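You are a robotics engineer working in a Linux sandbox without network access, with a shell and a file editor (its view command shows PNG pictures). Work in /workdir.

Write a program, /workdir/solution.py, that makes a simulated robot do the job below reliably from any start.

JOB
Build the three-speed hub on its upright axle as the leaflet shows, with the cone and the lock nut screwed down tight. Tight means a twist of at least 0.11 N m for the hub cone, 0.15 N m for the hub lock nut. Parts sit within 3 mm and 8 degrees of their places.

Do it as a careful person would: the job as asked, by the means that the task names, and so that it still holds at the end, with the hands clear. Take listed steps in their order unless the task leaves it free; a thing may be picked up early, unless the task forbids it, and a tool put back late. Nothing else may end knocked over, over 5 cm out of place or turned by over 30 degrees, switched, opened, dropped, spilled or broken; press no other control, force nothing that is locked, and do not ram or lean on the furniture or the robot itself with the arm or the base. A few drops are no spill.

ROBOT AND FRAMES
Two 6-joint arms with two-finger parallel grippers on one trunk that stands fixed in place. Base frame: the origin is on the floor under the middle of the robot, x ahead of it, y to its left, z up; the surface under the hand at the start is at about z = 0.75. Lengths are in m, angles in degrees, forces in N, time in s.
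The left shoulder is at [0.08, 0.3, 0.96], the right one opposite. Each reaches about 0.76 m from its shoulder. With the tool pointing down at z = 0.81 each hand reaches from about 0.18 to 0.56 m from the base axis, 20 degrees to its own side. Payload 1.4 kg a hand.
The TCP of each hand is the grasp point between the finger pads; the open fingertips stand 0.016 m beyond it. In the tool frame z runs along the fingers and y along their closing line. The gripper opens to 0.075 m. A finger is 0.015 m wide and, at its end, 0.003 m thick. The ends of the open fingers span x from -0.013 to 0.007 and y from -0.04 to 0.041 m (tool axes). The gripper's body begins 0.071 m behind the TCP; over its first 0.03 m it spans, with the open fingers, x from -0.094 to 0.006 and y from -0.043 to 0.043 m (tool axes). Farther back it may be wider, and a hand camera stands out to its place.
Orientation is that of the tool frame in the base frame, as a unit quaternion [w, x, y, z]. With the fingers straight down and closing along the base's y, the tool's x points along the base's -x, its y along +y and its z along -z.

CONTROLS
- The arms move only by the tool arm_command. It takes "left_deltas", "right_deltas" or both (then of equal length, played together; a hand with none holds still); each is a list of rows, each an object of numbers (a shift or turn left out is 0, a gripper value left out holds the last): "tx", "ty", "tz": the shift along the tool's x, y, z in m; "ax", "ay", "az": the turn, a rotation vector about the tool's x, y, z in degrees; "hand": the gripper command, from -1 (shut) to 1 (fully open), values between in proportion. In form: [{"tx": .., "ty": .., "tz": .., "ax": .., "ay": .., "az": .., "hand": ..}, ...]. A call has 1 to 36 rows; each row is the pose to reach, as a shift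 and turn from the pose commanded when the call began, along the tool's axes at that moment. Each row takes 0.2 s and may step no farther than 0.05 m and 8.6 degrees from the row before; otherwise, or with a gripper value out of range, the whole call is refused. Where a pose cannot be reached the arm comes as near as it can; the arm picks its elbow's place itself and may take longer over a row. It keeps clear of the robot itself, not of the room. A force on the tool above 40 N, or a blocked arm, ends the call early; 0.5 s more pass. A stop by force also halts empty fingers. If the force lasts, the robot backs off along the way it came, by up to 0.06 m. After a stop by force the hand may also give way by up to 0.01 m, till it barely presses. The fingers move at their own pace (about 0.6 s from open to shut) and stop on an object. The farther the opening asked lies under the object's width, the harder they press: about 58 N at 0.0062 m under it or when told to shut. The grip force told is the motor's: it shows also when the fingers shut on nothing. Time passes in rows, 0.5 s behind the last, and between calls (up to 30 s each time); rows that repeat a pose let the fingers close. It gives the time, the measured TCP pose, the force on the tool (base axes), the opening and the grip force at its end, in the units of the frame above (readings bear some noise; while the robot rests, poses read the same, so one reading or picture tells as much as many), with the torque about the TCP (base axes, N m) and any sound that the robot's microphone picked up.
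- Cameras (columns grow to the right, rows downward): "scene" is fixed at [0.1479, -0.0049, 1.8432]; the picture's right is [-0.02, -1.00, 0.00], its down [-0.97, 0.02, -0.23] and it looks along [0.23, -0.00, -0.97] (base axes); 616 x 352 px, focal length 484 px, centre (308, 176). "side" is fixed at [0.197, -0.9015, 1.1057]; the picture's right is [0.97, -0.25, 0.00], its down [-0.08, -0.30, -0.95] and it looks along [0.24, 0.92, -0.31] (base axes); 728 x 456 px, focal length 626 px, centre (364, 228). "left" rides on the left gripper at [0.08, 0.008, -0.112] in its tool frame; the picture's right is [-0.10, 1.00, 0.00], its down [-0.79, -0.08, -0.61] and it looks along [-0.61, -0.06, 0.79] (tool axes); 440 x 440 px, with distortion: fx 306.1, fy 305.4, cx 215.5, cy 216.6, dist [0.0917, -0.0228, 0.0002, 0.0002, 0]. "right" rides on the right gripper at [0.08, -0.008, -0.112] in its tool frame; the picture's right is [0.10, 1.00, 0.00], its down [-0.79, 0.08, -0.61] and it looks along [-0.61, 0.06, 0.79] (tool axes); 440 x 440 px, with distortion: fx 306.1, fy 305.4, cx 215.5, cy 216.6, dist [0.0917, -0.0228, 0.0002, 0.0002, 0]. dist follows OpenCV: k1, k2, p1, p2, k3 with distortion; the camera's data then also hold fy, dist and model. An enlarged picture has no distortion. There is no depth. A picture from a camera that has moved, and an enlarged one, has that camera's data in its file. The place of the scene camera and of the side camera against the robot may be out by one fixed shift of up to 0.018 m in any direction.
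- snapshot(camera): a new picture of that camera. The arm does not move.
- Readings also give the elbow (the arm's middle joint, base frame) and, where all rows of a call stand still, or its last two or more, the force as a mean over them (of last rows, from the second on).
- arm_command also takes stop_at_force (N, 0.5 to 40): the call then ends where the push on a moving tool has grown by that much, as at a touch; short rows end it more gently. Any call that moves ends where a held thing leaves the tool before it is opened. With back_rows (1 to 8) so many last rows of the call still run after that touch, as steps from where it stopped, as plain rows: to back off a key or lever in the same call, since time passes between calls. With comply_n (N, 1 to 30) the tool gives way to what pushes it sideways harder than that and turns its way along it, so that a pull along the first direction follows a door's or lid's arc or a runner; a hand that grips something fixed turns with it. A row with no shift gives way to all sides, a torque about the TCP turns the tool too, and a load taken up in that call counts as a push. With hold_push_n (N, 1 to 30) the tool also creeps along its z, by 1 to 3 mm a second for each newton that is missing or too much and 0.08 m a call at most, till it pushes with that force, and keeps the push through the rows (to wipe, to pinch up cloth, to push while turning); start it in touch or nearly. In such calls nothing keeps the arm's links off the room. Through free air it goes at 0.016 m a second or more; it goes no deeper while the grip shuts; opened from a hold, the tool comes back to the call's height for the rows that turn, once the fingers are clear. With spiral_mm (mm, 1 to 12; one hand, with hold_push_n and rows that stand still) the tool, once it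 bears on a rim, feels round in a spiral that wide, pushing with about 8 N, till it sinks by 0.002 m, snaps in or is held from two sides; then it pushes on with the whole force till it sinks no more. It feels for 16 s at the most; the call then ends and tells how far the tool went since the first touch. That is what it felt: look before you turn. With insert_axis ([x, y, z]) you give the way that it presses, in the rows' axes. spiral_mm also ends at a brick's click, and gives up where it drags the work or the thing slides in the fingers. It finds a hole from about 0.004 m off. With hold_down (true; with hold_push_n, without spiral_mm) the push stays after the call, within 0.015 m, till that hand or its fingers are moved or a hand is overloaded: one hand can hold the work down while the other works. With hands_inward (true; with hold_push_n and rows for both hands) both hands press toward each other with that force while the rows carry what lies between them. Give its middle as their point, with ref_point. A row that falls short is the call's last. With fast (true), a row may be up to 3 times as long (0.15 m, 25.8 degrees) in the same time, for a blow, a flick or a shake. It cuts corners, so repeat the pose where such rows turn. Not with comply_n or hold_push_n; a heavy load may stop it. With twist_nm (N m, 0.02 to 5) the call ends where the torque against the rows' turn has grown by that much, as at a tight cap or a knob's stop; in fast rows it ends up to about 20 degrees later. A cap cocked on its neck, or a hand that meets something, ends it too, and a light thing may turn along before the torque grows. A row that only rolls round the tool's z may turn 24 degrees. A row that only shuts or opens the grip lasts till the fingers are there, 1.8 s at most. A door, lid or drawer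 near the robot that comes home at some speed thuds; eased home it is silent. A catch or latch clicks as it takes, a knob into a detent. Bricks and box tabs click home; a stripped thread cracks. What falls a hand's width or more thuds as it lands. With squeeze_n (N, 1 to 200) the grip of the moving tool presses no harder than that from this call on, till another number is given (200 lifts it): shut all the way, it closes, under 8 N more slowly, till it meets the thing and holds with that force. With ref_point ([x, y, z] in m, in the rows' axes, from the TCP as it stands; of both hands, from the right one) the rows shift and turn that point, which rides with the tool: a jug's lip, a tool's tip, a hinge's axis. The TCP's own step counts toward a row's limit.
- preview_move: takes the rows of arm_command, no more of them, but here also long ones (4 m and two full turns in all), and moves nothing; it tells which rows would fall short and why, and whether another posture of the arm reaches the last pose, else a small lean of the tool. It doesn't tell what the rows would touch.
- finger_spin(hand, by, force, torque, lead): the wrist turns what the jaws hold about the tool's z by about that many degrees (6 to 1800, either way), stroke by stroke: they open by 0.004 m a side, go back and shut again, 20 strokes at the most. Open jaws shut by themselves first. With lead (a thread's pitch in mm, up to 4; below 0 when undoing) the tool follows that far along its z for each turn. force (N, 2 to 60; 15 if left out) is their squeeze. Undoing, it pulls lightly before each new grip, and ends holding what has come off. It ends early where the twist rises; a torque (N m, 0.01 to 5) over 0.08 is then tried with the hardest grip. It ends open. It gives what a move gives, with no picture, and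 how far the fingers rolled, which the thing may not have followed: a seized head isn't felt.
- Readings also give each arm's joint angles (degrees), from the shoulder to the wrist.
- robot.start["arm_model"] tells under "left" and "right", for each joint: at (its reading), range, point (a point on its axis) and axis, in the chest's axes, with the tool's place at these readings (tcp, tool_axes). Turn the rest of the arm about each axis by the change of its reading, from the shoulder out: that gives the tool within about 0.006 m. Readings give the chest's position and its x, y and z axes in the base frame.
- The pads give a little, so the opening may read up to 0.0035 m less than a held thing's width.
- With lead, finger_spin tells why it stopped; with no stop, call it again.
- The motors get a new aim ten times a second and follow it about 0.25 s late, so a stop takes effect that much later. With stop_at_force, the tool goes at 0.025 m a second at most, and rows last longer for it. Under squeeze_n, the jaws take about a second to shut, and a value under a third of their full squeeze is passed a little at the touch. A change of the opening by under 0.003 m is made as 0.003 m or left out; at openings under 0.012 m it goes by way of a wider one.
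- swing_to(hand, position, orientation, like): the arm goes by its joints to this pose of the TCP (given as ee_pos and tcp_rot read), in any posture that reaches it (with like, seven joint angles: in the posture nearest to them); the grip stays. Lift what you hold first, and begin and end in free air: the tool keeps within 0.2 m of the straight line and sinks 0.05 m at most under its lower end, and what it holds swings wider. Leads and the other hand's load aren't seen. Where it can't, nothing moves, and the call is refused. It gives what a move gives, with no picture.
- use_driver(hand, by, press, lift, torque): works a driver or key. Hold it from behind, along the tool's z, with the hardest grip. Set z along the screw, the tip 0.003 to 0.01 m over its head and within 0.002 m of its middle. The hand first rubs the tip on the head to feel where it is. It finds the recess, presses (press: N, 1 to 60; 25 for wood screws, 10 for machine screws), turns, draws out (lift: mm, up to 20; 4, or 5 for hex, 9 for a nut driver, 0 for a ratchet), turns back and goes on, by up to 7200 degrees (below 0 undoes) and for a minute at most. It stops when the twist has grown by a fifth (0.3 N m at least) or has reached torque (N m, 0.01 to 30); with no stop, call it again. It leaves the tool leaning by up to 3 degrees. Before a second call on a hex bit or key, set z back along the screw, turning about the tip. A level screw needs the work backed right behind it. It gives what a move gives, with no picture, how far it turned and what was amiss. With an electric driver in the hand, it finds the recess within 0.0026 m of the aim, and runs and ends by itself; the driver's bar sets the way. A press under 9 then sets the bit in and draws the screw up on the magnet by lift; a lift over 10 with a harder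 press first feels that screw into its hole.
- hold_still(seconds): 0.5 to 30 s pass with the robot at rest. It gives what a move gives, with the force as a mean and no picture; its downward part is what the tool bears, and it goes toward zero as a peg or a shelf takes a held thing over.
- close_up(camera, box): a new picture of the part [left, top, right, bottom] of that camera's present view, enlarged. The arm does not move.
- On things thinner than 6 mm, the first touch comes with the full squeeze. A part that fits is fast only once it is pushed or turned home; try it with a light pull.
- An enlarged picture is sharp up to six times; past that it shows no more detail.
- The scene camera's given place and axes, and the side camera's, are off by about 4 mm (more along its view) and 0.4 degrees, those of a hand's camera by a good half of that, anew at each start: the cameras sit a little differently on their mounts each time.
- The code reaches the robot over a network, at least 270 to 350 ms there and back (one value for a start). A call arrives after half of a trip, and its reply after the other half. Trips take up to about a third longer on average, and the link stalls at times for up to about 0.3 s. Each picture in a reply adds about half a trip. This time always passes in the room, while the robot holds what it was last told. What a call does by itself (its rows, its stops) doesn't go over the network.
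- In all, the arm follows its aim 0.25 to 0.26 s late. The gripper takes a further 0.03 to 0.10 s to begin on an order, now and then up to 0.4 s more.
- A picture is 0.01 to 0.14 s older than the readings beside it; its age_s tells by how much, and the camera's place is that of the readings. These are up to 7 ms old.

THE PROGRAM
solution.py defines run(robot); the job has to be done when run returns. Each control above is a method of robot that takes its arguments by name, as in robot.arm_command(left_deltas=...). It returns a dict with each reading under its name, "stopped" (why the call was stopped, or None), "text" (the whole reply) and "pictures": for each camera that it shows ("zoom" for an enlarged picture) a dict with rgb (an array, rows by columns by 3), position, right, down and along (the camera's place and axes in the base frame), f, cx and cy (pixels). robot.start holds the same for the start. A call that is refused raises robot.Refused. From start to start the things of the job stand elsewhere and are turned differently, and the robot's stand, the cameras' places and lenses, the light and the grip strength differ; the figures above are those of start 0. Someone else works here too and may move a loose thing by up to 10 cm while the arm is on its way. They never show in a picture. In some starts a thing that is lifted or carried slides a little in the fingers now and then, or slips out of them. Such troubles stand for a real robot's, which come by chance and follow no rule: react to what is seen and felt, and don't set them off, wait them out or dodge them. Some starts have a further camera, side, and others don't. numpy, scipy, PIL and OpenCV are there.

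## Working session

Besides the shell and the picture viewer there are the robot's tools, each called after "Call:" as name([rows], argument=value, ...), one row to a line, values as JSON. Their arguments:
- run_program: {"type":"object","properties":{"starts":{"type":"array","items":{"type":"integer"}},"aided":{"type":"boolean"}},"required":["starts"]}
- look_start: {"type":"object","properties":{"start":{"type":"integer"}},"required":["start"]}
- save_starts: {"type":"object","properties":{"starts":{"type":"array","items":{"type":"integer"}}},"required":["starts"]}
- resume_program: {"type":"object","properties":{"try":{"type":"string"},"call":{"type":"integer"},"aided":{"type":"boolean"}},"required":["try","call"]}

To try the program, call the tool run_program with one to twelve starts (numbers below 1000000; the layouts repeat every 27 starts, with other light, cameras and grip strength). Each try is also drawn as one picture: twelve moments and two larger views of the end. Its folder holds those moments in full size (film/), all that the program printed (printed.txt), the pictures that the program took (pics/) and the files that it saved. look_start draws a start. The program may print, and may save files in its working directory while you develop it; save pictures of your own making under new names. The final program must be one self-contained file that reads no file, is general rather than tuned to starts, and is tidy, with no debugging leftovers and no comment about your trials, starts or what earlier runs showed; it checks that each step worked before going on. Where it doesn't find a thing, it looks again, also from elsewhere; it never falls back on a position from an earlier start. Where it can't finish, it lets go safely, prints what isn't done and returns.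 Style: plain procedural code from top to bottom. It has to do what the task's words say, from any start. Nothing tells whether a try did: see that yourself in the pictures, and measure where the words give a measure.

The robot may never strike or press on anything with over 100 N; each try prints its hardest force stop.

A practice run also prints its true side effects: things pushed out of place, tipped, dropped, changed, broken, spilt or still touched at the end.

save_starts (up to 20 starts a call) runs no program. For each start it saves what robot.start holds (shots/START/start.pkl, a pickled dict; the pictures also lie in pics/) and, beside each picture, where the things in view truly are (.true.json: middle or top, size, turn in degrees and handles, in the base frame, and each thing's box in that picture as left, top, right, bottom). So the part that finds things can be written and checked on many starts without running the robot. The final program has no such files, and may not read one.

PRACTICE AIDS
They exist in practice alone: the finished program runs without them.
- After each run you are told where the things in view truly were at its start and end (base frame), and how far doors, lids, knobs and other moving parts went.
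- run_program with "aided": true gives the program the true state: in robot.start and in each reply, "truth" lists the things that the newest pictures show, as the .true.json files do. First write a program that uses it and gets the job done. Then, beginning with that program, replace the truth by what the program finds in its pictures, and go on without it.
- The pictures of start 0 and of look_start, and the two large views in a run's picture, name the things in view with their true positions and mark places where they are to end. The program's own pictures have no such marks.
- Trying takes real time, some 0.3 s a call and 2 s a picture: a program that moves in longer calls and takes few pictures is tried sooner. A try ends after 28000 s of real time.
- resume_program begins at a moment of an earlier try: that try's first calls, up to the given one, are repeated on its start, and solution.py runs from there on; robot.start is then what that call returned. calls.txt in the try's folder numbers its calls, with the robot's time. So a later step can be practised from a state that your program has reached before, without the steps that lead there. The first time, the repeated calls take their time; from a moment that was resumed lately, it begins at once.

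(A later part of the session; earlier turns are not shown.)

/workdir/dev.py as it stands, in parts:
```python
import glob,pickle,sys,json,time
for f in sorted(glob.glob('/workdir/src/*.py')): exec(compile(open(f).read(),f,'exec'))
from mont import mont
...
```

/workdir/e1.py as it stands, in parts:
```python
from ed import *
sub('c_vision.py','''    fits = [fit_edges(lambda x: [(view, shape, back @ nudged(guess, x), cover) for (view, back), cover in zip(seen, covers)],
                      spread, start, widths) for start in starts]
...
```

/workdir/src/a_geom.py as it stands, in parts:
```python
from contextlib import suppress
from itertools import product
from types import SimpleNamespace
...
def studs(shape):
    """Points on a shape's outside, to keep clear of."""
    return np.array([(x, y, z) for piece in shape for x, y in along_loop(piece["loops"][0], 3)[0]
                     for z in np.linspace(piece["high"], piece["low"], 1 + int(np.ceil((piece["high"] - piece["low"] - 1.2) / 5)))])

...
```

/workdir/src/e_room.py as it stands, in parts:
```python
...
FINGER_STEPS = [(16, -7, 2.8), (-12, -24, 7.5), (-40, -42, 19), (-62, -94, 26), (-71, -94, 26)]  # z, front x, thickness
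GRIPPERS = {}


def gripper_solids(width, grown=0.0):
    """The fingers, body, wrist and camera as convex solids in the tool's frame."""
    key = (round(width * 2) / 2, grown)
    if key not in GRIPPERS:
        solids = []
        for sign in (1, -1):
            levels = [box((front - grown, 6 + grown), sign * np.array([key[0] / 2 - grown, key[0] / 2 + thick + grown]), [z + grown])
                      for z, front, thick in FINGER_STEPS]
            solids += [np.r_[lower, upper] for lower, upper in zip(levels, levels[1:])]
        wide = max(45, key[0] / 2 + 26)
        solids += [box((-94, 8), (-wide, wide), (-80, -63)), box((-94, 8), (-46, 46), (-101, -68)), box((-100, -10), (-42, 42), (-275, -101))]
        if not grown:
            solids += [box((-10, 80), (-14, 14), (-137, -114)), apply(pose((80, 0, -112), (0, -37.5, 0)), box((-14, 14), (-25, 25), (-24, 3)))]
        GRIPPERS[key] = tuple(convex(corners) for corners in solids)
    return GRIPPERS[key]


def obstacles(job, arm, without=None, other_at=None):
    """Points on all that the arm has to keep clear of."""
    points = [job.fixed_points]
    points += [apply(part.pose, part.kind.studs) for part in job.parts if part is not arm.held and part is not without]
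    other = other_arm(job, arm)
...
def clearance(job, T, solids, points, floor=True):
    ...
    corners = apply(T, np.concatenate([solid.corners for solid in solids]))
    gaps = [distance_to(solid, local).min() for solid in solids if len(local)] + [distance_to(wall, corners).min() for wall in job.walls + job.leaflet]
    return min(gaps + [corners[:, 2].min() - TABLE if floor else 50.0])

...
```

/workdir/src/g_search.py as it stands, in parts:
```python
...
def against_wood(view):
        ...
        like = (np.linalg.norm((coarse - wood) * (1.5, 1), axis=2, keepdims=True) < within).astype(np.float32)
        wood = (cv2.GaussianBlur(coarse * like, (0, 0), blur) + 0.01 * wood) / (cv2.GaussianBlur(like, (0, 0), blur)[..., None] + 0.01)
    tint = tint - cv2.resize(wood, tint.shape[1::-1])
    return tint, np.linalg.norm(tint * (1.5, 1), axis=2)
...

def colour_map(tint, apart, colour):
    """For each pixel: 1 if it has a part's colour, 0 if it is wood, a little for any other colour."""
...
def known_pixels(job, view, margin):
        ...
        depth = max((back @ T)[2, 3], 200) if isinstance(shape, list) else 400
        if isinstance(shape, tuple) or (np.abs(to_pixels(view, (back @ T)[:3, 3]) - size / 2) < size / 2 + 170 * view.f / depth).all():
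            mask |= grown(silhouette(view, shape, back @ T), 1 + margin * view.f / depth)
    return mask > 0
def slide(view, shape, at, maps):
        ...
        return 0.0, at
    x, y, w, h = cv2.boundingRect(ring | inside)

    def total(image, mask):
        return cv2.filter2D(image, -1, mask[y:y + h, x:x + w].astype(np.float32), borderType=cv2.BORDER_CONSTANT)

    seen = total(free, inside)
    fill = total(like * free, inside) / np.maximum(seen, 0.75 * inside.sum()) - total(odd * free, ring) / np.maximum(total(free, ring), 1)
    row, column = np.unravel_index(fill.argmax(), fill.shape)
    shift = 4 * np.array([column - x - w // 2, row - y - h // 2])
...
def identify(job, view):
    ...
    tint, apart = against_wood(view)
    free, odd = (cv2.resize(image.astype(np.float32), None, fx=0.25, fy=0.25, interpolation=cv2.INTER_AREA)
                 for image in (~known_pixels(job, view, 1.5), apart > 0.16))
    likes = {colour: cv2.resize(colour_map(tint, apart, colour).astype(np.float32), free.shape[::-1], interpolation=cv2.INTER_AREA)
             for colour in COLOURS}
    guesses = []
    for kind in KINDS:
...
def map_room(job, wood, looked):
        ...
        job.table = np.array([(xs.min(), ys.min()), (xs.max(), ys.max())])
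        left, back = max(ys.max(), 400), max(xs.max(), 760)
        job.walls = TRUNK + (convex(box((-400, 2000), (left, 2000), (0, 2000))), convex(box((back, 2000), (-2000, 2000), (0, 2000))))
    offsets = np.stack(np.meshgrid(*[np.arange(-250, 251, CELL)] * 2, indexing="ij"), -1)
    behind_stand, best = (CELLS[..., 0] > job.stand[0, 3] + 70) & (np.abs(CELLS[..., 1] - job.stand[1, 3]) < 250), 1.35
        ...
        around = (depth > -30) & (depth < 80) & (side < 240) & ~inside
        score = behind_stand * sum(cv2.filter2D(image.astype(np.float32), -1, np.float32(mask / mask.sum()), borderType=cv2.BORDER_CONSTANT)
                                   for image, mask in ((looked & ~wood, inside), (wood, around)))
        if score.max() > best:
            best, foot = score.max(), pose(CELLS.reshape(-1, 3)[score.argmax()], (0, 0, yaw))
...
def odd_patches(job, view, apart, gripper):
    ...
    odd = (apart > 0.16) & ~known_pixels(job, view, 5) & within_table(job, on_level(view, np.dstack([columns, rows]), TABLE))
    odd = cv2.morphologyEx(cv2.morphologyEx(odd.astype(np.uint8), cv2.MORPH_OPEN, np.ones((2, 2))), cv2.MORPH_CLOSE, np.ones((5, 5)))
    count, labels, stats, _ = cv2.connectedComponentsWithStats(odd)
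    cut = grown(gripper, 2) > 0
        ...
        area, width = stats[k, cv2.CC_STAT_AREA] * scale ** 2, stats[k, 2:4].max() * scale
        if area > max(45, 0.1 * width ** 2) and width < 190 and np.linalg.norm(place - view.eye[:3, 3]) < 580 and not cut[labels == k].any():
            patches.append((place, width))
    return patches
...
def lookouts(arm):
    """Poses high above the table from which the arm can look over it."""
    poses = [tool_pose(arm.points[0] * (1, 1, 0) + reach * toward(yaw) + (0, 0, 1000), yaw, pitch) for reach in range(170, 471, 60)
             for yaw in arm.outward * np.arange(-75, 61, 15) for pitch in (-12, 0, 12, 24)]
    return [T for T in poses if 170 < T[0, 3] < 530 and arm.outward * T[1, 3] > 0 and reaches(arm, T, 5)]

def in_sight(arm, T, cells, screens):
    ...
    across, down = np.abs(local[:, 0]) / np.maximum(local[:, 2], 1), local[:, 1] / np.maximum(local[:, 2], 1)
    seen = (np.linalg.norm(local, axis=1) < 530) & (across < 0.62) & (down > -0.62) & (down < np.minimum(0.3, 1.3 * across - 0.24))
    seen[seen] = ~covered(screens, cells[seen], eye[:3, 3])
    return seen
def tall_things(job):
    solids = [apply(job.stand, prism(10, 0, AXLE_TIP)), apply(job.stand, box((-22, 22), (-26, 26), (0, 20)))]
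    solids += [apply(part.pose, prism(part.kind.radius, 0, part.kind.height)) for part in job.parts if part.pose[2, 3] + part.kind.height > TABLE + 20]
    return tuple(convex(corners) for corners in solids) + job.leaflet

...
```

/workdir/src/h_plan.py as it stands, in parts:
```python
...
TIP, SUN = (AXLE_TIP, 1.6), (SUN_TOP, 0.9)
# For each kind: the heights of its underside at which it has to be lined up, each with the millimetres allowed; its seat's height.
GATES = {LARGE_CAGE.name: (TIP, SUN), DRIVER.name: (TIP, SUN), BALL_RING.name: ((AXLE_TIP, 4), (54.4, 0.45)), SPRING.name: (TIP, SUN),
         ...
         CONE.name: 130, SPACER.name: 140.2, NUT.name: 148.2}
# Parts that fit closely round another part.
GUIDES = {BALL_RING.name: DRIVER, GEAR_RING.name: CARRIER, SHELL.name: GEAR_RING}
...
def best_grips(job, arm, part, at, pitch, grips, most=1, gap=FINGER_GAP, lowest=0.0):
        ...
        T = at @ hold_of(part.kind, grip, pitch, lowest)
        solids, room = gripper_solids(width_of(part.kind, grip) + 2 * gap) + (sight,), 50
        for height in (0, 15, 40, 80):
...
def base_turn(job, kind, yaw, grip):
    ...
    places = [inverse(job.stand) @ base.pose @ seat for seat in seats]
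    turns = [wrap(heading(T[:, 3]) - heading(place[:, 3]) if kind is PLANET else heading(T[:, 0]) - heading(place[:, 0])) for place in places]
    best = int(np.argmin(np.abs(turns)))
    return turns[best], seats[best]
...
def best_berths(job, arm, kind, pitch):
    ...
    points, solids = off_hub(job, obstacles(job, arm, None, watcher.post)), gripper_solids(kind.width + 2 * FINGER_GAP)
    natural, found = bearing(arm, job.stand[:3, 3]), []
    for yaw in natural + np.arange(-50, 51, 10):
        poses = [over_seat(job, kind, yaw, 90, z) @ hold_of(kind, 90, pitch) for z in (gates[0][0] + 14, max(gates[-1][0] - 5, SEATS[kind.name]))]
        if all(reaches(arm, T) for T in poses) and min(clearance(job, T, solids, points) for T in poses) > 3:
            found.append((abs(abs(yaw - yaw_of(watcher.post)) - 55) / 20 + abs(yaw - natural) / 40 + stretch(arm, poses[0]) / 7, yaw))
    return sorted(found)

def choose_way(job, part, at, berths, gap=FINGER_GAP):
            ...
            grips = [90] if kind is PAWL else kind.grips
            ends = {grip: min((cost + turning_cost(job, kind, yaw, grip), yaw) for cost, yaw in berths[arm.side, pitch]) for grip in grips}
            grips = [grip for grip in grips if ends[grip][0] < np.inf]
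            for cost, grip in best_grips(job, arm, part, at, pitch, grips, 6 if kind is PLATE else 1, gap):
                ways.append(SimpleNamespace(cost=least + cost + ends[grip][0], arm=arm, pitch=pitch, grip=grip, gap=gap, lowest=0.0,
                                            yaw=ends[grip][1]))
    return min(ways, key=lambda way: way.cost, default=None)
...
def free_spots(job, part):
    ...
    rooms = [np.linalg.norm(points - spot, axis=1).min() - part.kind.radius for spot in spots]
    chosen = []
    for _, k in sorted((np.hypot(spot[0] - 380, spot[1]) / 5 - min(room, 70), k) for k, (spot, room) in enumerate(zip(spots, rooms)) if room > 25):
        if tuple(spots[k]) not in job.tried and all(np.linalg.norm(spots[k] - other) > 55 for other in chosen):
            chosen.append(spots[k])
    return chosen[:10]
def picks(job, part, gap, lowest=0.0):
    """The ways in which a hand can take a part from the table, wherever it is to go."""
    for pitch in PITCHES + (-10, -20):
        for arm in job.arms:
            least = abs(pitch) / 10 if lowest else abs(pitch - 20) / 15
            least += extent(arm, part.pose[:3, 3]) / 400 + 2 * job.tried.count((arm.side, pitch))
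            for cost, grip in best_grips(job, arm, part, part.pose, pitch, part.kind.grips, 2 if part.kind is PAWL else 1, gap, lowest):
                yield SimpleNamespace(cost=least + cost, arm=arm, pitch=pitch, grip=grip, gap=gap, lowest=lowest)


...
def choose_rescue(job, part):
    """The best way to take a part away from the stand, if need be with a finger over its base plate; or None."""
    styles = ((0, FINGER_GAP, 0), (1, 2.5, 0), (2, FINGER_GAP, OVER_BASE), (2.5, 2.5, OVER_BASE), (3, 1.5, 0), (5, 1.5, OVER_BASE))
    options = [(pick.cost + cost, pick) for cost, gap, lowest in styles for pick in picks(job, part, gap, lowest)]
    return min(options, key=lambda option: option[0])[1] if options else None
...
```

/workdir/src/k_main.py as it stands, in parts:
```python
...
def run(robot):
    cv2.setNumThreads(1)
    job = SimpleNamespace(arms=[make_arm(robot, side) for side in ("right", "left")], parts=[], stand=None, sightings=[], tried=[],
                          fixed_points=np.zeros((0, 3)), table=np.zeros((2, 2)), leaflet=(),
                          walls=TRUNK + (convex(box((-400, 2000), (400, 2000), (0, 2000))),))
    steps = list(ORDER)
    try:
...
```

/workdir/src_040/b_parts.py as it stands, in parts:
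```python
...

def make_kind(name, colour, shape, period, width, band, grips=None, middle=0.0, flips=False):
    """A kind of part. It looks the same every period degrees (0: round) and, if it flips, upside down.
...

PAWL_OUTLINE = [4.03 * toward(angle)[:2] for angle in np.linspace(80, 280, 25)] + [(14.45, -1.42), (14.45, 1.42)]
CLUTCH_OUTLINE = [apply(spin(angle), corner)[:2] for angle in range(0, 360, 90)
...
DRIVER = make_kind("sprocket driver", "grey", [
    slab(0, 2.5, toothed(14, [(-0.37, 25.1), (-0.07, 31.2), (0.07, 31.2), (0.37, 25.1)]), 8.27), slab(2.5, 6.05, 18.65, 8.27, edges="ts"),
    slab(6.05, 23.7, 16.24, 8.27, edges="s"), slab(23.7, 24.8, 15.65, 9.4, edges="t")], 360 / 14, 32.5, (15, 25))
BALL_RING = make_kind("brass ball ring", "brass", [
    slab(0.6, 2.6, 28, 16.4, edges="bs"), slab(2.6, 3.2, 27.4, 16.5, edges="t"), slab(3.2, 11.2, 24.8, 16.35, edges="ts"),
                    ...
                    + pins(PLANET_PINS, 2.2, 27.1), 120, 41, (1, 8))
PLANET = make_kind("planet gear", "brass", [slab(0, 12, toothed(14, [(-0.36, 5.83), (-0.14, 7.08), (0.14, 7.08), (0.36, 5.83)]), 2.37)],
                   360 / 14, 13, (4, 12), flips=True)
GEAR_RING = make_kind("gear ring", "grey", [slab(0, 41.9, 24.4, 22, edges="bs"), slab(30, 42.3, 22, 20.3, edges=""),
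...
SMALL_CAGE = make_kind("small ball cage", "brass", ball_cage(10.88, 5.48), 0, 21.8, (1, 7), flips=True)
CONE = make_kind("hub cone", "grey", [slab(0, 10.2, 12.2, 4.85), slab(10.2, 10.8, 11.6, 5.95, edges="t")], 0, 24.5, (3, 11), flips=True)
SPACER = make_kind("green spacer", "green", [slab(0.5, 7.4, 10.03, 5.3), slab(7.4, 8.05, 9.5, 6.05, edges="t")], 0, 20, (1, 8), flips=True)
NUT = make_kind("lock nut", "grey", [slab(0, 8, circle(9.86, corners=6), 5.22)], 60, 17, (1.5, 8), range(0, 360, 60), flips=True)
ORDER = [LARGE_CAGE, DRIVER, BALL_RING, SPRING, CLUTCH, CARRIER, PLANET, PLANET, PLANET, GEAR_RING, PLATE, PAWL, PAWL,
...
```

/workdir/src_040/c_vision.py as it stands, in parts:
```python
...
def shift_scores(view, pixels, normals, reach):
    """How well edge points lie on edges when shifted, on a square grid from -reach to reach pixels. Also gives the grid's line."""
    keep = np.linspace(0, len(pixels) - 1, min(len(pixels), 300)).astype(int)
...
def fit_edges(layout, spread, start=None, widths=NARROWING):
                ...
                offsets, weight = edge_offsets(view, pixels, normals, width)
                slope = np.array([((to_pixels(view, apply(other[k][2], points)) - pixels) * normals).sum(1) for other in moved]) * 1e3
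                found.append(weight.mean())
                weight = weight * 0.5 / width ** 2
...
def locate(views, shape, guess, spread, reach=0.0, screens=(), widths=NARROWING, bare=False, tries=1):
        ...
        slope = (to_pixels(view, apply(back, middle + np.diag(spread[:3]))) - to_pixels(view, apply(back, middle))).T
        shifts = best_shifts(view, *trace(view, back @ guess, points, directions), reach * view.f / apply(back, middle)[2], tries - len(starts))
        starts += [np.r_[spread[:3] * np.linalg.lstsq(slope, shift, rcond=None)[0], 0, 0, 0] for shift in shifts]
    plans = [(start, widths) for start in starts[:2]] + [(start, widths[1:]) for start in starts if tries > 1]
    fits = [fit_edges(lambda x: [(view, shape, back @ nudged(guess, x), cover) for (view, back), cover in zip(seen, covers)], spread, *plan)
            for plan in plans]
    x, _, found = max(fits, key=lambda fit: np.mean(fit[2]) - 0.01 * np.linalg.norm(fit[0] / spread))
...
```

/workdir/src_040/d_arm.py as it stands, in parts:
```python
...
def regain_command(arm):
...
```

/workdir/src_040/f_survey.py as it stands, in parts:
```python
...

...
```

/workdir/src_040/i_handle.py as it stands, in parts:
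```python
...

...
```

```bash
cd /workdir; cp -r src src_041; cat > tidy1.py <<'EOF'
from ed import *
sub('a_geom.py','from contextlib import suppress','''"""Builds the three-speed hub on its axle with two arms.

The arms first learn their own errors from the stand and search the table with their hand cameras. Then each part is
picked up, lined up over its seat under both cameras, lowered and checked; the cone and the lock nut are screwed down
until they withstand the twist.
"""
from contextlib import suppress''')
sub('a_geom.py','''    return np.array([(x, y, z) for piece in shape for x, y in along_loop(piece["loops"][0], 3)[0]
                     for z in np.linspace(piece["high"], piece["low"], 1 + int(np.ceil((piece["high"] - piece["low"] - 1.2) / 5)))])''',
'''    points = []
    for piece in shape:
        levels = np.linspace(piece["high"], piece["low"], 1 + int(np.ceil((piece["high"] - piece["low"] - 1.2) / 5)))
        points += [(x, y, z) for x, y in along_loop(piece["loops"][0], 3)[0] for z in levels]
    return np.array(points)''')
sub('b_parts.py','''    slab(0, 2.5, toothed(14, [(-0.37, 25.1), (-0.07, 31.2), (0.07, 31.2), (0.37, 25.1)]), 8.27), slab(2.5, 6.05, 18.65, 8.27, edges="ts"),
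    slab(6.05, 23.7, 16.24, 8.27, edges="s"), slab(23.7, 24.8, 15.65, 9.4, edges="t")], 360 / 14, 32.5, (15, 25))''',
'''    slab(0, 2.5, SPROCKET_OUTLINE, 8.27), slab(2.5, 6.05, 18.65, 8.27, edges="ts"), slab(6.05, 23.7, 16.24, 8.27, edges="s"),
    slab(23.7, 24.8, 15.65, 9.4, edges="t")], 360 / 14, 32.5, (15, 25))''')
sub('b_parts.py','PAWL_OUTLINE = [','''SPROCKET_OUTLINE = toothed(14, [(-0.37, 25.1), (-0.07, 31.2), (0.07, 31.2), (0.37, 25.1)])
PLANET_OUTLINE = toothed(14, [(-0.36, 5.83), (-0.14, 7.08), (0.14, 7.08), (0.36, 5.83)])
PAWL_OUTLINE = [''')
sub('b_parts.py','''[slab(0, 12, toothed(14, [(-0.36, 5.83), (-0.14, 7.08), (0.14, 7.08), (0.36, 5.83)]), 2.37)],
                   360 / 14,''','''[slab(0, 12, PLANET_OUTLINE, 2.37)], 360 / 14,''')
sub('b_parts.py','''edges="t")], 0, 24.5, (3, 11), flips=True)''','''edges="t")],
                 0, 24.5, (3, 11), flips=True)''')
sub('b_parts.py','''6.05, edges="t")], 0, 20, (1, 8), flips=True)''','''6.05, edges="t")],
                   0, 20, (1, 8), flips=True)''')
sub('c_vision.py','''    """How well edge points lie on edges when shifted, on a square grid from -reach to reach pixels. Also gives the grid's line."""''',
'''    """How well edge points lie on edges when shifted on a square grid from -reach to reach pixels; and the grid's line."""''')
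sub('c_vision.py','''                slope = np.array([((to_pixels(view, apply(other[k][2], points)) - pixels) * normals).sum(1) for other in moved]) * 1e3
''','''                shifts = np.array([to_pixels(view, apply(other[k][2], points)) - pixels for other in moved])
                slope = (shifts * normals).sum(2) * 1e3
''')
sub('c_vision.py','''        shifts = best_shifts(view, *trace(view, back @ guess, points, directions), reach * view.f / apply(back, middle)[2], tries - len(starts))
''','''        within = reach * view.f / apply(back, middle)[2]
        shifts = best_shifts(view, *trace(view, back @ guess, points, directions), within, tries - len(starts))
''')
sub('c_vision.py','''    plans = [(start, widths) for start in starts[:2]] + [(start, widths[1:]) for start in starts if tries > 1]
    fits = [fit_edges(lambda x: [(view, shape, back @ nudged(guess, x), cover) for (view, back), cover in zip(seen, covers)], spread, *plan)
            for plan in plans]
''','''
    def layout(x):
        return [(view, shape, back @ nudged(guess, x), cover) for (view, back), cover in zip(seen, covers)]

    plans = [(start, widths) for start in starts[:2]] + [(start, widths[1:]) for start in starts if tries > 1]
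    fits = [fit_edges(layout, spread, *plan) for plan in plans]
''')
sub('d_arm.py','''            take_readings(arm, arm.robot.swing_to(hand=arm.side, position=(command[:3, 3] / 1000).tolist(), orientation=[w, x, y, z],
                                                  like=list(arm.reply[arm.side + "_joint angles"])))
        except arm.robot.Refused:
            continue
''','''            reply = arm.robot.swing_to(hand=arm.side, position=(command[:3, 3] / 1000).tolist(), orientation=[w, x, y, z],
                                       like=list(arm.reply[arm.side + "_joint angles"]))
        except arm.robot.Refused:
            continue
        take_readings(arm, reply)
''')
func('e_room.py','gripper_solids','''
def gripper_solids(width, grown=0.0):
    """The fingers, body, wrist and camera as convex solids in the tool's frame."""
    return solids_at(round(width * 2) / 4, grown)


@cache
def solids_at(half, grown):
    solids = []
    for sign in (1, -1):
        levels = [box((front - grown, 6 + grown), sign * np.array([half - grown, half + thick + grown]), [z + grown])
                  for z, front, thick in FINGER_STEPS]
        solids += [np.r_[lower, upper] for lower, upper in zip(levels, levels[1:])]
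    wide = max(45, half + 26)
    solids += [box((-94, 8), (-wide, wide), (-80, -63)), box((-94, 8), (-46, 46), (-101, -68)),
               box((-100, -10), (-42, 42), (-275, -101))]
    if not grown:
        solids += [box((-10, 80), (-14, 14), (-137, -114)),
                   apply(pose((80, 0, -112), (0, -37.5, 0)), box((-14, 14), (-25, 25), (-24, 3)))]
    return tuple(convex(corners) for corners in solids)
''')
sub('e_room.py','GRIPPERS = {}\n','')
sub('a_geom.py','from itertools import product','from functools import cache\nfrom itertools import product')
sub('e_room.py','''if len(local)] + [distance_to(wall, corners).min() for wall in job.walls + job.leaflet]''','''if len(local)]
    gaps += [distance_to(wall, corners).min() for wall in job.walls + job.leaflet]''')
sub('f_survey.py','''        return pose((*job.stand[:2, 3] + x[:2], TABLE), (0, 0, x[2])), dict(zip(("right", "left"), x[3:].reshape(2, -1) + USUAL_FLAWS))''',
'''        flaws = dict(zip(("right", "left"), x[3:].reshape(2, -1) + USUAL_FLAWS))
        return pose((*job.stand[:2, 3] + x[:2], TABLE), (0, 0, x[2])), flaws''')
sub('f_survey.py','''    spread = (reach, reach, reach, 3, 3, 3)
    rough, found = max((locate([view], STAND + AXLE, guess @ spin(turn), spread, reach, widths=(6, 3, 1.5, 1)) for turn in ((-3, 0, 3) if reach > 8 else (0,))),
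                       key=lambda fit: fit[1])
''','''    spread = (reach, reach, reach, 3, 3, 3)
    fits = [locate([view], STAND + AXLE, guess @ spin(turn), spread, reach, widths=(6, 3, 1.5, 1)) for turn in (-3, 0, 3)]
    rough = max(fits, key=lambda fit: fit[1])[0]
''')
sub('g_search.py','''        wood = (cv2.GaussianBlur(coarse * like, (0, 0), blur) + 0.01 * wood) / (cv2.GaussianBlur(like, (0, 0), blur)[..., None] + 0.01)
''','''        weight = cv2.GaussianBlur(like, (0, 0), blur)[..., None]
        wood = (cv2.GaussianBlur(coarse * like, (0, 0), blur) + 0.01 * wood) / (weight + 0.01)
''')
sub('g_search.py','''        if isinstance(shape, tuple) or (np.abs(to_pixels(view, (back @ T)[:3, 3]) - size / 2) < size / 2 + 170 * view.f / depth).all():
''','''        off_middle = np.abs(to_pixels(view, (back @ T)[:3, 3]) - size / 2)
        if isinstance(shape, tuple) or (off_middle < size / 2 + 170 * view.f / depth).all():
''')
sub('g_search.py','''    seen = total(free, inside)
    fill = total(like * free, inside) / np.maximum(seen, 0.75 * inside.sum()) - total(odd * free, ring) / np.maximum(total(free, ring), 1)
''','''    fill = total(like * free, inside) / np.maximum(total(free, inside), 0.75 * inside.sum())
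    fill -= total(odd * free, ring) / np.maximum(total(free, ring), 1)
''')
sub('g_search.py','''    free, odd = (cv2.resize(image.astype(np.float32), None, fx=0.25, fy=0.25, interpolation=cv2.INTER_AREA)
                 for image in (~known_pixels(job, view, 1.5), apart > 0.16))
    likes = {colour: cv2.resize(colour_map(tint, apart, colour).astype(np.float32), free.shape[::-1], interpolation=cv2.INTER_AREA)
             for colour in COLOURS}
''','''    free, odd = quartered(~known_pixels(job, view, 1.5)), quartered(apart > 0.16)
    likes = {colour: quartered(colour_map(tint, apart, colour)) for colour in COLOURS}
''')
sub('g_search.py','def colour_map(','''def quartered(image):
    return cv2.resize(image.astype(np.float32), None, fx=0.25, fy=0.25, interpolation=cv2.INTER_AREA)


def summed(image, mask):
    """For each pixel: the sum of the image under the mask laid over it."""
    return cv2.filter2D(image.astype(np.float32), -1, mask.astype(np.float32), borderType=cv2.BORDER_CONSTANT)


def colour_map(''')
sub('g_search.py','''    x, y, w, h = cv2.boundingRect(ring | inside)

    def total(image, mask):
        return cv2.filter2D(image, -1, mask[y:y + h, x:x + w].astype(np.float32), borderType=cv2.BORDER_CONSTANT)

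    fill = total(like * free, inside) / np.maximum(total(free, inside), 0.75 * inside.sum())
    fill -= total(odd * free, ring) / np.maximum(total(free, ring), 1)
''','''    x, y, w, h = cv2.boundingRect(ring | inside)
    inside, ring = inside[y:y + h, x:x + w], ring[y:y + h, x:x + w]
    fill = summed(like * free, inside) / np.maximum(summed(free, inside), 0.75 * inside.sum())
    fill -= summed(odd * free, ring) / np.maximum(summed(free, ring), 1)
''')
sub('g_search.py','''        left, back = max(ys.max(), 400), max(xs.max(), 760)
        job.walls = TRUNK + (convex(box((-400, 2000), (left, 2000), (0, 2000))), convex(box((back, 2000), (-2000, 2000), (0, 2000))))
''','''        job.walls = walls(max(ys.max(), 400), max(xs.max(), 760))
''')
sub('e_room.py','def obstacles(','''def walls(left=400, back=2000):
    """The robot's trunk, and what may stand to the left of the table and behind it."""
    return *TRUNK, convex(box((-400, 3000), (left, 3000), (0, 2000))), convex(box((back, 3000), (-3000, 3000), (0, 2000)))


def obstacles(''')
sub('k_main.py','''    job = SimpleNamespace(arms=[make_arm(robot, side) for side in ("right", "left")], parts=[], stand=None, sightings=[], tried=[],
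                          fixed_points=np.zeros((0, 3)), table=np.zeros((2, 2)), leaflet=(),
                          walls=TRUNK + (convex(box((-400, 2000), (400, 2000), (0, 2000))),))
''','''    job = SimpleNamespace(arms=[make_arm(robot, side) for side in ("right", "left")], parts=[], stand=None, sightings=[],
                          tried=[], fixed_points=np.zeros((0, 3)), table=np.zeros((2, 2)), leaflet=(), walls=walls())
''')
sub('g_search.py','''        score = behind_stand * sum(cv2.filter2D(image.astype(np.float32), -1, np.float32(mask / mask.sum()), borderType=cv2.BORDER_CONSTANT)
                                   for image, mask in ((looked & ~wood, inside), (wood, around)))
''','''        score = behind_stand * (summed(looked & ~wood, inside / inside.sum()) + summed(wood, around / around.sum()))
''')
sub('g_search.py','''    odd = cv2.morphologyEx(cv2.morphologyEx(odd.astype(np.uint8), cv2.MORPH_OPEN, np.ones((2, 2))), cv2.MORPH_CLOSE, np.ones((5, 5)))
''','''    odd = cv2.morphologyEx(odd.astype(np.uint8), cv2.MORPH_OPEN, np.ones((2, 2)))
    odd = cv2.morphologyEx(odd, cv2.MORPH_CLOSE, np.ones((5, 5)))
''')
sub('g_search.py','''        if area > max(45, 0.1 * width ** 2) and width < 190 and np.linalg.norm(place - view.eye[:3, 3]) < 580 and not cut[labels == k].any():
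''','''        near = np.linalg.norm(place - view.eye[:3, 3]) < 580
        if near and area > max(45, 0.1 * width ** 2) and width < 190 and not cut[labels == k].any():
''')
sub('g_search.py','''    poses = [tool_pose(arm.points[0] * (1, 1, 0) + reach * toward(yaw) + (0, 0, 1000), yaw, pitch) for reach in range(170, 471, 60)
             for yaw in arm.outward * np.arange(-75, 61, 15) for pitch in (-12, 0, 12, 24)]
''','''    poses = [tool_pose(arm.points[0] * (1, 1, 0) + reach * toward(yaw) + (0, 0, 1000), yaw, pitch)
             for reach, yaw, pitch in product(range(170, 471, 60), arm.outward * np.arange(-75, 61, 15), (-12, 0, 12, 24))]
''')
sub('g_search.py','''    seen = (np.linalg.norm(local, axis=1) < 530) & (across < 0.62) & (down > -0.62) & (down < np.minimum(0.3, 1.3 * across - 0.24))
''','''    seen = (across < 0.62) & (down > -0.62) & (down < np.minimum(0.3, 1.3 * across - 0.24))
    seen &= np.linalg.norm(local, axis=1) < 530
''')
sub('g_search.py','''part.kind.height)) for part in job.parts if part.pose[2, 3] + part.kind.height > TABLE + 20]''','''part.kind.height))
               for part in job.parts if part.pose[2, 3] + part.kind.height > TABLE + 20]''')
s=open('src/h_plan.py').read(); a=s.index('# For each kind: the heights'); b=s.index('# Parts that fit closely')
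open('src/h_plan.py','w').write(s[:a]+'''# For each kind: the heights of its underside at which it has to be lined up, each with the millimetres allowed.
GATES = {LARGE_CAGE.name: (TIP, SUN), DRIVER.name: (TIP, SUN), BALL_RING.name: ((AXLE_TIP, 4), (54.4, 0.45)),
         SPRING.name: (TIP, SUN), CLUTCH.name: (TIP, SUN), CARRIER.name: (TIP, SUN), PLANET.name: ((99, 0.5),),
         GEAR_RING.name: ((AXLE_TIP, 4), (92, 0.7)), PLATE.name: (TIP, (99, 0.5)), PAWL.name: ((109, 0.5),),
         SHELL.name: ((AXLE_TIP, 4), (109, 1.5), (92, 0.7)), SMALL_CAGE.name: ((AXLE_TIP, 0.7),),
         CONE.name: ((AXLE_TIP, 0.6),), SPACER.name: ((AXLE_TIP, 0.7),), NUT.name: ((AXLE_TIP, 0.6),)}
# For each kind: the height of its underside when it is home.
SEATS = {LARGE_CAGE.name: 28.3, DRIVER.name: 29.6, BALL_RING.name: 38.4, SPRING.name: 54.7, CLUTCH.name: 63.4, CARRIER.name: 72,
         PLANET.name: 79.7, GEAR_RING.name: 49.4, PLATE.name: 91.8, PAWL.name: 99.7, SHELL.name: 42.5, SMALL_CAGE.name: 121.7,
         CONE.name: 130, SPACER.name: 140.2, NUT.name: 148.2}
'''+s[b:])
sub('h_plan.py','''    turns = [wrap(heading(T[:, 3]) - heading(place[:, 3]) if kind is PLANET else heading(T[:, 0]) - heading(place[:, 0])) for place in places]
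''','''    pointer = 3 if kind is PLANET else 0
    turns = [wrap(heading(T[:, pointer]) - heading(place[:, pointer])) for place in places]
''')
sub('h_plan.py','''    natural, found = bearing(arm, job.stand[:3, 3]), []
    for yaw in natural + np.arange(-50, 51, 10):
        poses = [over_seat(job, kind, yaw, 90, z) @ hold_of(kind, 90, pitch) for z in (gates[0][0] + 14, max(gates[-1][0] - 5, SEATS[kind.name]))]
''','''    heights = gates[0][0] + 14, max(gates[-1][0] - 5, SEATS[kind.name])
    natural, found = bearing(arm, job.stand[:3, 3]), []
    for yaw in natural + np.arange(-50, 51, 10):
        poses = [over_seat(job, kind, yaw, 90, height) @ hold_of(kind, 90, pitch) for height in heights]
''')
sub('h_plan.py','''            found.append((abs(abs(yaw - yaw_of(watcher.post)) - 55) / 20 + abs(yaw - natural) / 40 + stretch(arm, poses[0]) / 7, yaw))
''','''            crossing = abs(yaw - yaw_of(watcher.post))
            found.append((abs(crossing - 55) / 20 + abs(yaw - natural) / 40 + stretch(arm, poses[0]) / 7, yaw))
''')
sub('h_plan.py','''for cost, yaw in berths[arm.side, pitch]) for grip in grips}''','''for cost, yaw in berths[arm.side, pitch])
                    for grip in grips}''')
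sub('h_plan.py','''grip=grip, gap=gap, lowest=0.0,
                                            yaw=ends[grip][1]))''','''grip=grip, gap=gap,
                                            lowest=0.0, yaw=ends[grip][1]))''')
sub('h_plan.py','''    chosen = []
    for _, k in sorted((np.hypot(spot[0] - 380, spot[1]) / 5 - min(room, 70), k) for k, (spot, room) in enumerate(zip(spots, rooms)) if room > 25):
        if tuple(spots[k]) not in job.tried and all(np.linalg.norm(spots[k] - other) > 55 for other in chosen):
''','''    costs = [np.hypot(spot[0] - 380, spot[1]) / 5 - min(room, 70) for spot, room in zip(spots, rooms)]
    chosen = []
    for k in np.argsort(costs, kind="stable"):
        if rooms[k] > 25 and tuple(spots[k]) not in job.tried and all(np.linalg.norm(spots[k] - other) > 55 for other in chosen):
''')
sub('h_plan.py','''    for pitch in PITCHES + (-10, -20):
        for arm in job.arms:
            least = abs(pitch) / 10 if lowest else abs(pitch - 20) / 15
            least += extent(arm, part.pose[:3, 3]) / 400 + 2 * job.tried.count((arm.side, pitch))
            for cost, grip in best_grips(job, arm, part, part.pose, pitch, part.kind.grips, 2 if part.kind is PAWL else 1, gap, lowest):
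                yield SimpleNamespace(cost=least + cost, arm=arm, pitch=pitch, grip=grip, gap=gap, lowest=lowest)
''','''    most = 2 if part.kind is PAWL else 1
    for pitch, arm in product(PITCHES + (-10, -20), job.arms):
        least = abs(pitch) / 10 if lowest else abs(pitch - 20) / 15
        least += extent(arm, part.pose[:3, 3]) / 400 + 2 * job.tried.count((arm.side, pitch))
        for cost, grip in best_grips(job, arm, part, part.pose, pitch, part.kind.grips, most, gap, lowest):
            yield SimpleNamespace(cost=least + cost, arm=arm, pitch=pitch, grip=grip, gap=gap, lowest=lowest)
''')
sub('h_plan.py','''(2, FINGER_GAP, OVER_BASE), (2.5, 2.5, OVER_BASE), (3, 1.5, 0), (5, 1.5, OVER_BASE))''','''(2, FINGER_GAP, OVER_BASE),
              (2.5, 2.5, OVER_BASE), (3, 1.5, 0), (5, 1.5, OVER_BASE))''')
sub('i_handle.py','''    centred = job.stand if base is None else pose((*job.stand[:2, 3], TABLE + SEATS[base.kind.name]), (0, 0, heading(base.pose[:, 0])))
''','''    centred = job.stand if base is None else upright(job.stand, SEATS[base.kind.name], base.pose)
''')
sub('i_handle.py','''            shapes = [(kind.shape, back @ held), (AXLE, back @ job.stand)] + ([] if base is None else [(base.kind.shape, back @ target)])
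            covers = [(shape, back @ T) for shape, T in screens] + [view.hand] + ([] if view is own else [(own.hand[0], back @ tool)])
''','''            shapes = [(kind.shape, back @ held), (AXLE, back @ job.stand)]
            shapes += [] if base is None else [(base.kind.shape, back @ target)]
            covers = [(shape, back @ T) for shape, T in screens] + [view.hand]
            covers += [] if view is own else [(own.hand[0], back @ tool)]
''')
sub('i_handle.py','''        error = difference(pose((*seat[:2, 3], TABLE + height), (0, 0, heading((seat if kind in (PLATE, PAWL) else held)[:, 0]))), held)
        note("line up", error)
        if np.hypot(*error[:2]) < tolerance * slack and abs(error[2]) < max(2, tolerance) and np.abs(error[3:]).max() < 1.2 * slack:
''','''        error = difference(upright(seat, height, seat if kind in (PLATE, PAWL) else held), held)
        note("line up", error)
        centred = np.hypot(*error[:2]) < tolerance * slack
        if centred and abs(error[2]) < max(2, tolerance) and np.abs(error[3:]).max() < 1.2 * slack:
''')
sub('i_handle.py','def set_pose(','''def upright(over, height, like):
    """An upright pose over one pose, at a height above the table, and turned like another."""
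    return pose((*over[:2, 3], TABLE + height), (0, 0, heading(like[:, 0])))


def set_pose(''')
sub('i_handle.py','''    upright = pose((*seat[:2, 3], max(part.pose[2, 3], lowest)), (0, 0, heading(part.pose[:, 0])))
    if kind is CARRIER and fitted(job, GEAR_RING):
        upright, twist = upright @ spin(turn_by_planets(view, inverse(bias @ view.eye) @ upright)), 5
        note("planets", heading(upright[:, 0]) % 120)
''','''    guess = upright(seat, max(part.pose[2, 3], lowest) - TABLE, part.pose)
    if kind is CARRIER and fitted(job, GEAR_RING):
        guess, twist = guess @ spin(turn_by_planets(view, inverse(bias @ view.eye) @ guess)), 5
        note("planets", heading(guess[:, 0]) % 120)
''')
sub('i_handle.py','starts = [raised(upright, z)','starts = [raised(guess, z)')
sub('i_handle.py','* 5 if upright[2, 3] + z','* 5 if guess[2, 3] + z')
sub('i_handle.py','''    part.pose = pose((*part.pose[:2, 3], TABLE), (0, 0, heading(part.pose[:, 0])))
''','''    part.pose = upright(part.pose, 0, part.pose)
''')
EOF
python3 tidy1.py; awk 'length>130 && !/^ *note\(/{print FILENAME":"FNR": "$0}' src/*.py; grep -n "flips" src/*.py | grep -v make_kind | head; grep -n "\.flips\|reach > 8\|sight_stand" src/*.py
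```

```text
src/b_parts.py:33:    """A kind of part. It looks the same every period degrees (0: round) and, if it flips, upside down.
src/b_parts.py:39:    return SimpleNamespace(name=name, colour=colour, shape=shape, period=period, width=width, band=band, flips=flips,
src/b_parts.py:58:                                         slab(8.2, 8.8, 10.5, 9.2, edges="t")], 0, 22, (1, 8.5), flips=True)
src/b_parts.py:75:                 0, 24.5, (3, 11), flips=True)
src/b_parts.py:77:                   0, 20, (1, 8), flips=True)
src/f_survey.py:60:def sight_stand(job, arm, reach):
src/f_survey.py:91:            if sight_stand(job, arm, 25):
src/f_survey.py:103:                if sight_stand(job, arm, 12):
```

```bash
cd /workdir; sed -i 's/, flips=True)/)/; s/, flips=False)/)/; s/ flips=flips,//; s/ (0: round) and, if it flips, upside down\./ (0: round)./' src/b_parts.py
cat > fin.py <<'EOF'
import glob,re,ast,sys
src='\n\n'.join(open(f).read().strip('\n')+'\n' for f in sorted(glob.glob('/workdir/src/*.py')))
src=re.sub(r'^ *note\(.*\n','',src,flags=re.M)
src=re.sub(r'\n{4,}','\n\n\n',src)
out=sys.argv[1] if len(sys.argv)>1 else '/workdir/final.py'
open(out,'w').write(src)
tree=ast.parse(src)
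loads=[n.id for n in ast.walk(tree) if isinstance(n,ast.Name) and isinstance(n.ctx,ast.Load)]
attrs={n.attr for n in ast.walk(tree) if isinstance(n,ast.Attribute) and isinstance(n.ctx,ast.Load)}
for n in tree.body:
    names=[n.name] if isinstance(n,(ast.FunctionDef,ast.ClassDef)) else [t.id for x in n.targets for t in ast.walk(x) if isinstance(t,ast.Name)] if isinstance(n,ast.Assign) else [a.asname or a.name for a in n.names] if isinstance(n,(ast.Import,ast.ImportFrom)) else []
    for k in names:
        if k not in loads and k!='run': print('unused global',k)
    if isinstance(n,ast.FunctionDef):
        L={m.id for m in ast.walk(n) if isinstance(m,ast.Name) and isinstance(m.ctx,ast.Load)}
        S={m.id for m in ast.walk(n) if isinstance(m,ast.Name) and isinstance(m.ctx,ast.Store)}|{a.arg for m in ast.walk(n) if isinstance(m,ast.arguments) for a in m.args}
        for k in S-L-{'_'}: print('unused local',k,'in',n.name)
for n in ast.walk(tree):
    if isinstance(n,ast.Call) and getattr(n.func,'id','')=='SimpleNamespace':
        for k in n.keywords:
            if k.arg and k.arg not in attrs: print('unused field',k.arg)
print(len(src.split('\n')),'lines; longest',max(map(len,src.split('\n'))), 'note' in loads)
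EOF
python3 fin.py; sed -n 28,45p src/b_parts.py; grep -n "^for\|^if" final.py
```

```text
2333 lines; longest 130 False
    return [piece for T in places for piece in (slab(8, top - 0.8, circle(radius, T[:2, 3], 24)),
                                                slab(top - 0.8, top, circle(radius - 0.8, T[:2, 3], 24), edges="t"))]


def make_kind(name, colour, shape, period, width, band, grips=None, middle=0.0):
    """A kind of part. It looks the same every period degrees (0: round).

    The fingers take it by its width, in a band of heights round the point (middle, 0); grips lists the headings
    that the hand may have against it.
    """
    points = studs(shape)
    return SimpleNamespace(name=name, colour=colour, shape=shape, period=period, width=width, band=band,
                           grips=range(0, 360, 10) if grips is None else grips, middle=middle, studs=points,
                           radius=np.linalg.norm(points[:, :2] - (middle, 0), axis=1).max(), height=points[:, 2].max())


SPROCKET_OUTLINE = toothed(14, [(-0.37, 25.1), (-0.07, 31.2), (0.07, 31.2), (0.37, 25.1)])
PLANET_OUTLINE = toothed(14, [(-0.36, 5.83), (-0.14, 7.08), (0.14, 7.08), (0.36, 5.83)])
```

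```bash
cd /workdir; cat x13.py; ./mk.sh zdev.py x8.py; python3 -c "
import solution as s, numpy as np
print(len(s.walls()), s.gripper_solids(30.2)[0].corners[:2], s.PLANET.studs.shape, s.STAND_POINTS.shape)
import importlib.util,glob
src=''.join(open(f).read()+'\n\n' for f in sorted(glob.glob('src_041/*.py'))); o={}; exec(src,o)
print(np.allclose(o['STAND_POINTS'],s.STAND_POINTS), all(np.allclose(a.studs,b.studs) for a,b in zip(o['ORDER'],s.ORDER)), all(np.allclose(a.corners,b.corners) for w in (0,13.3,75) for g in (0.0,0.8) for a,b in zip(o['gripper_solids'](w,g),s.gripper_solids(w,g))))
"
```

```text
STOP=1
_cp=checkpoint
class Done(Exception): pass
def checkpoint(job,name):
    _cp(job,name)
    if int(name)>=STOP: clear_hands(job); raise Done()
5 [[-7.  15.  16. ]
 [-7.  17.8 16. ]] (80, 3) (1411, 3)
True True True
```

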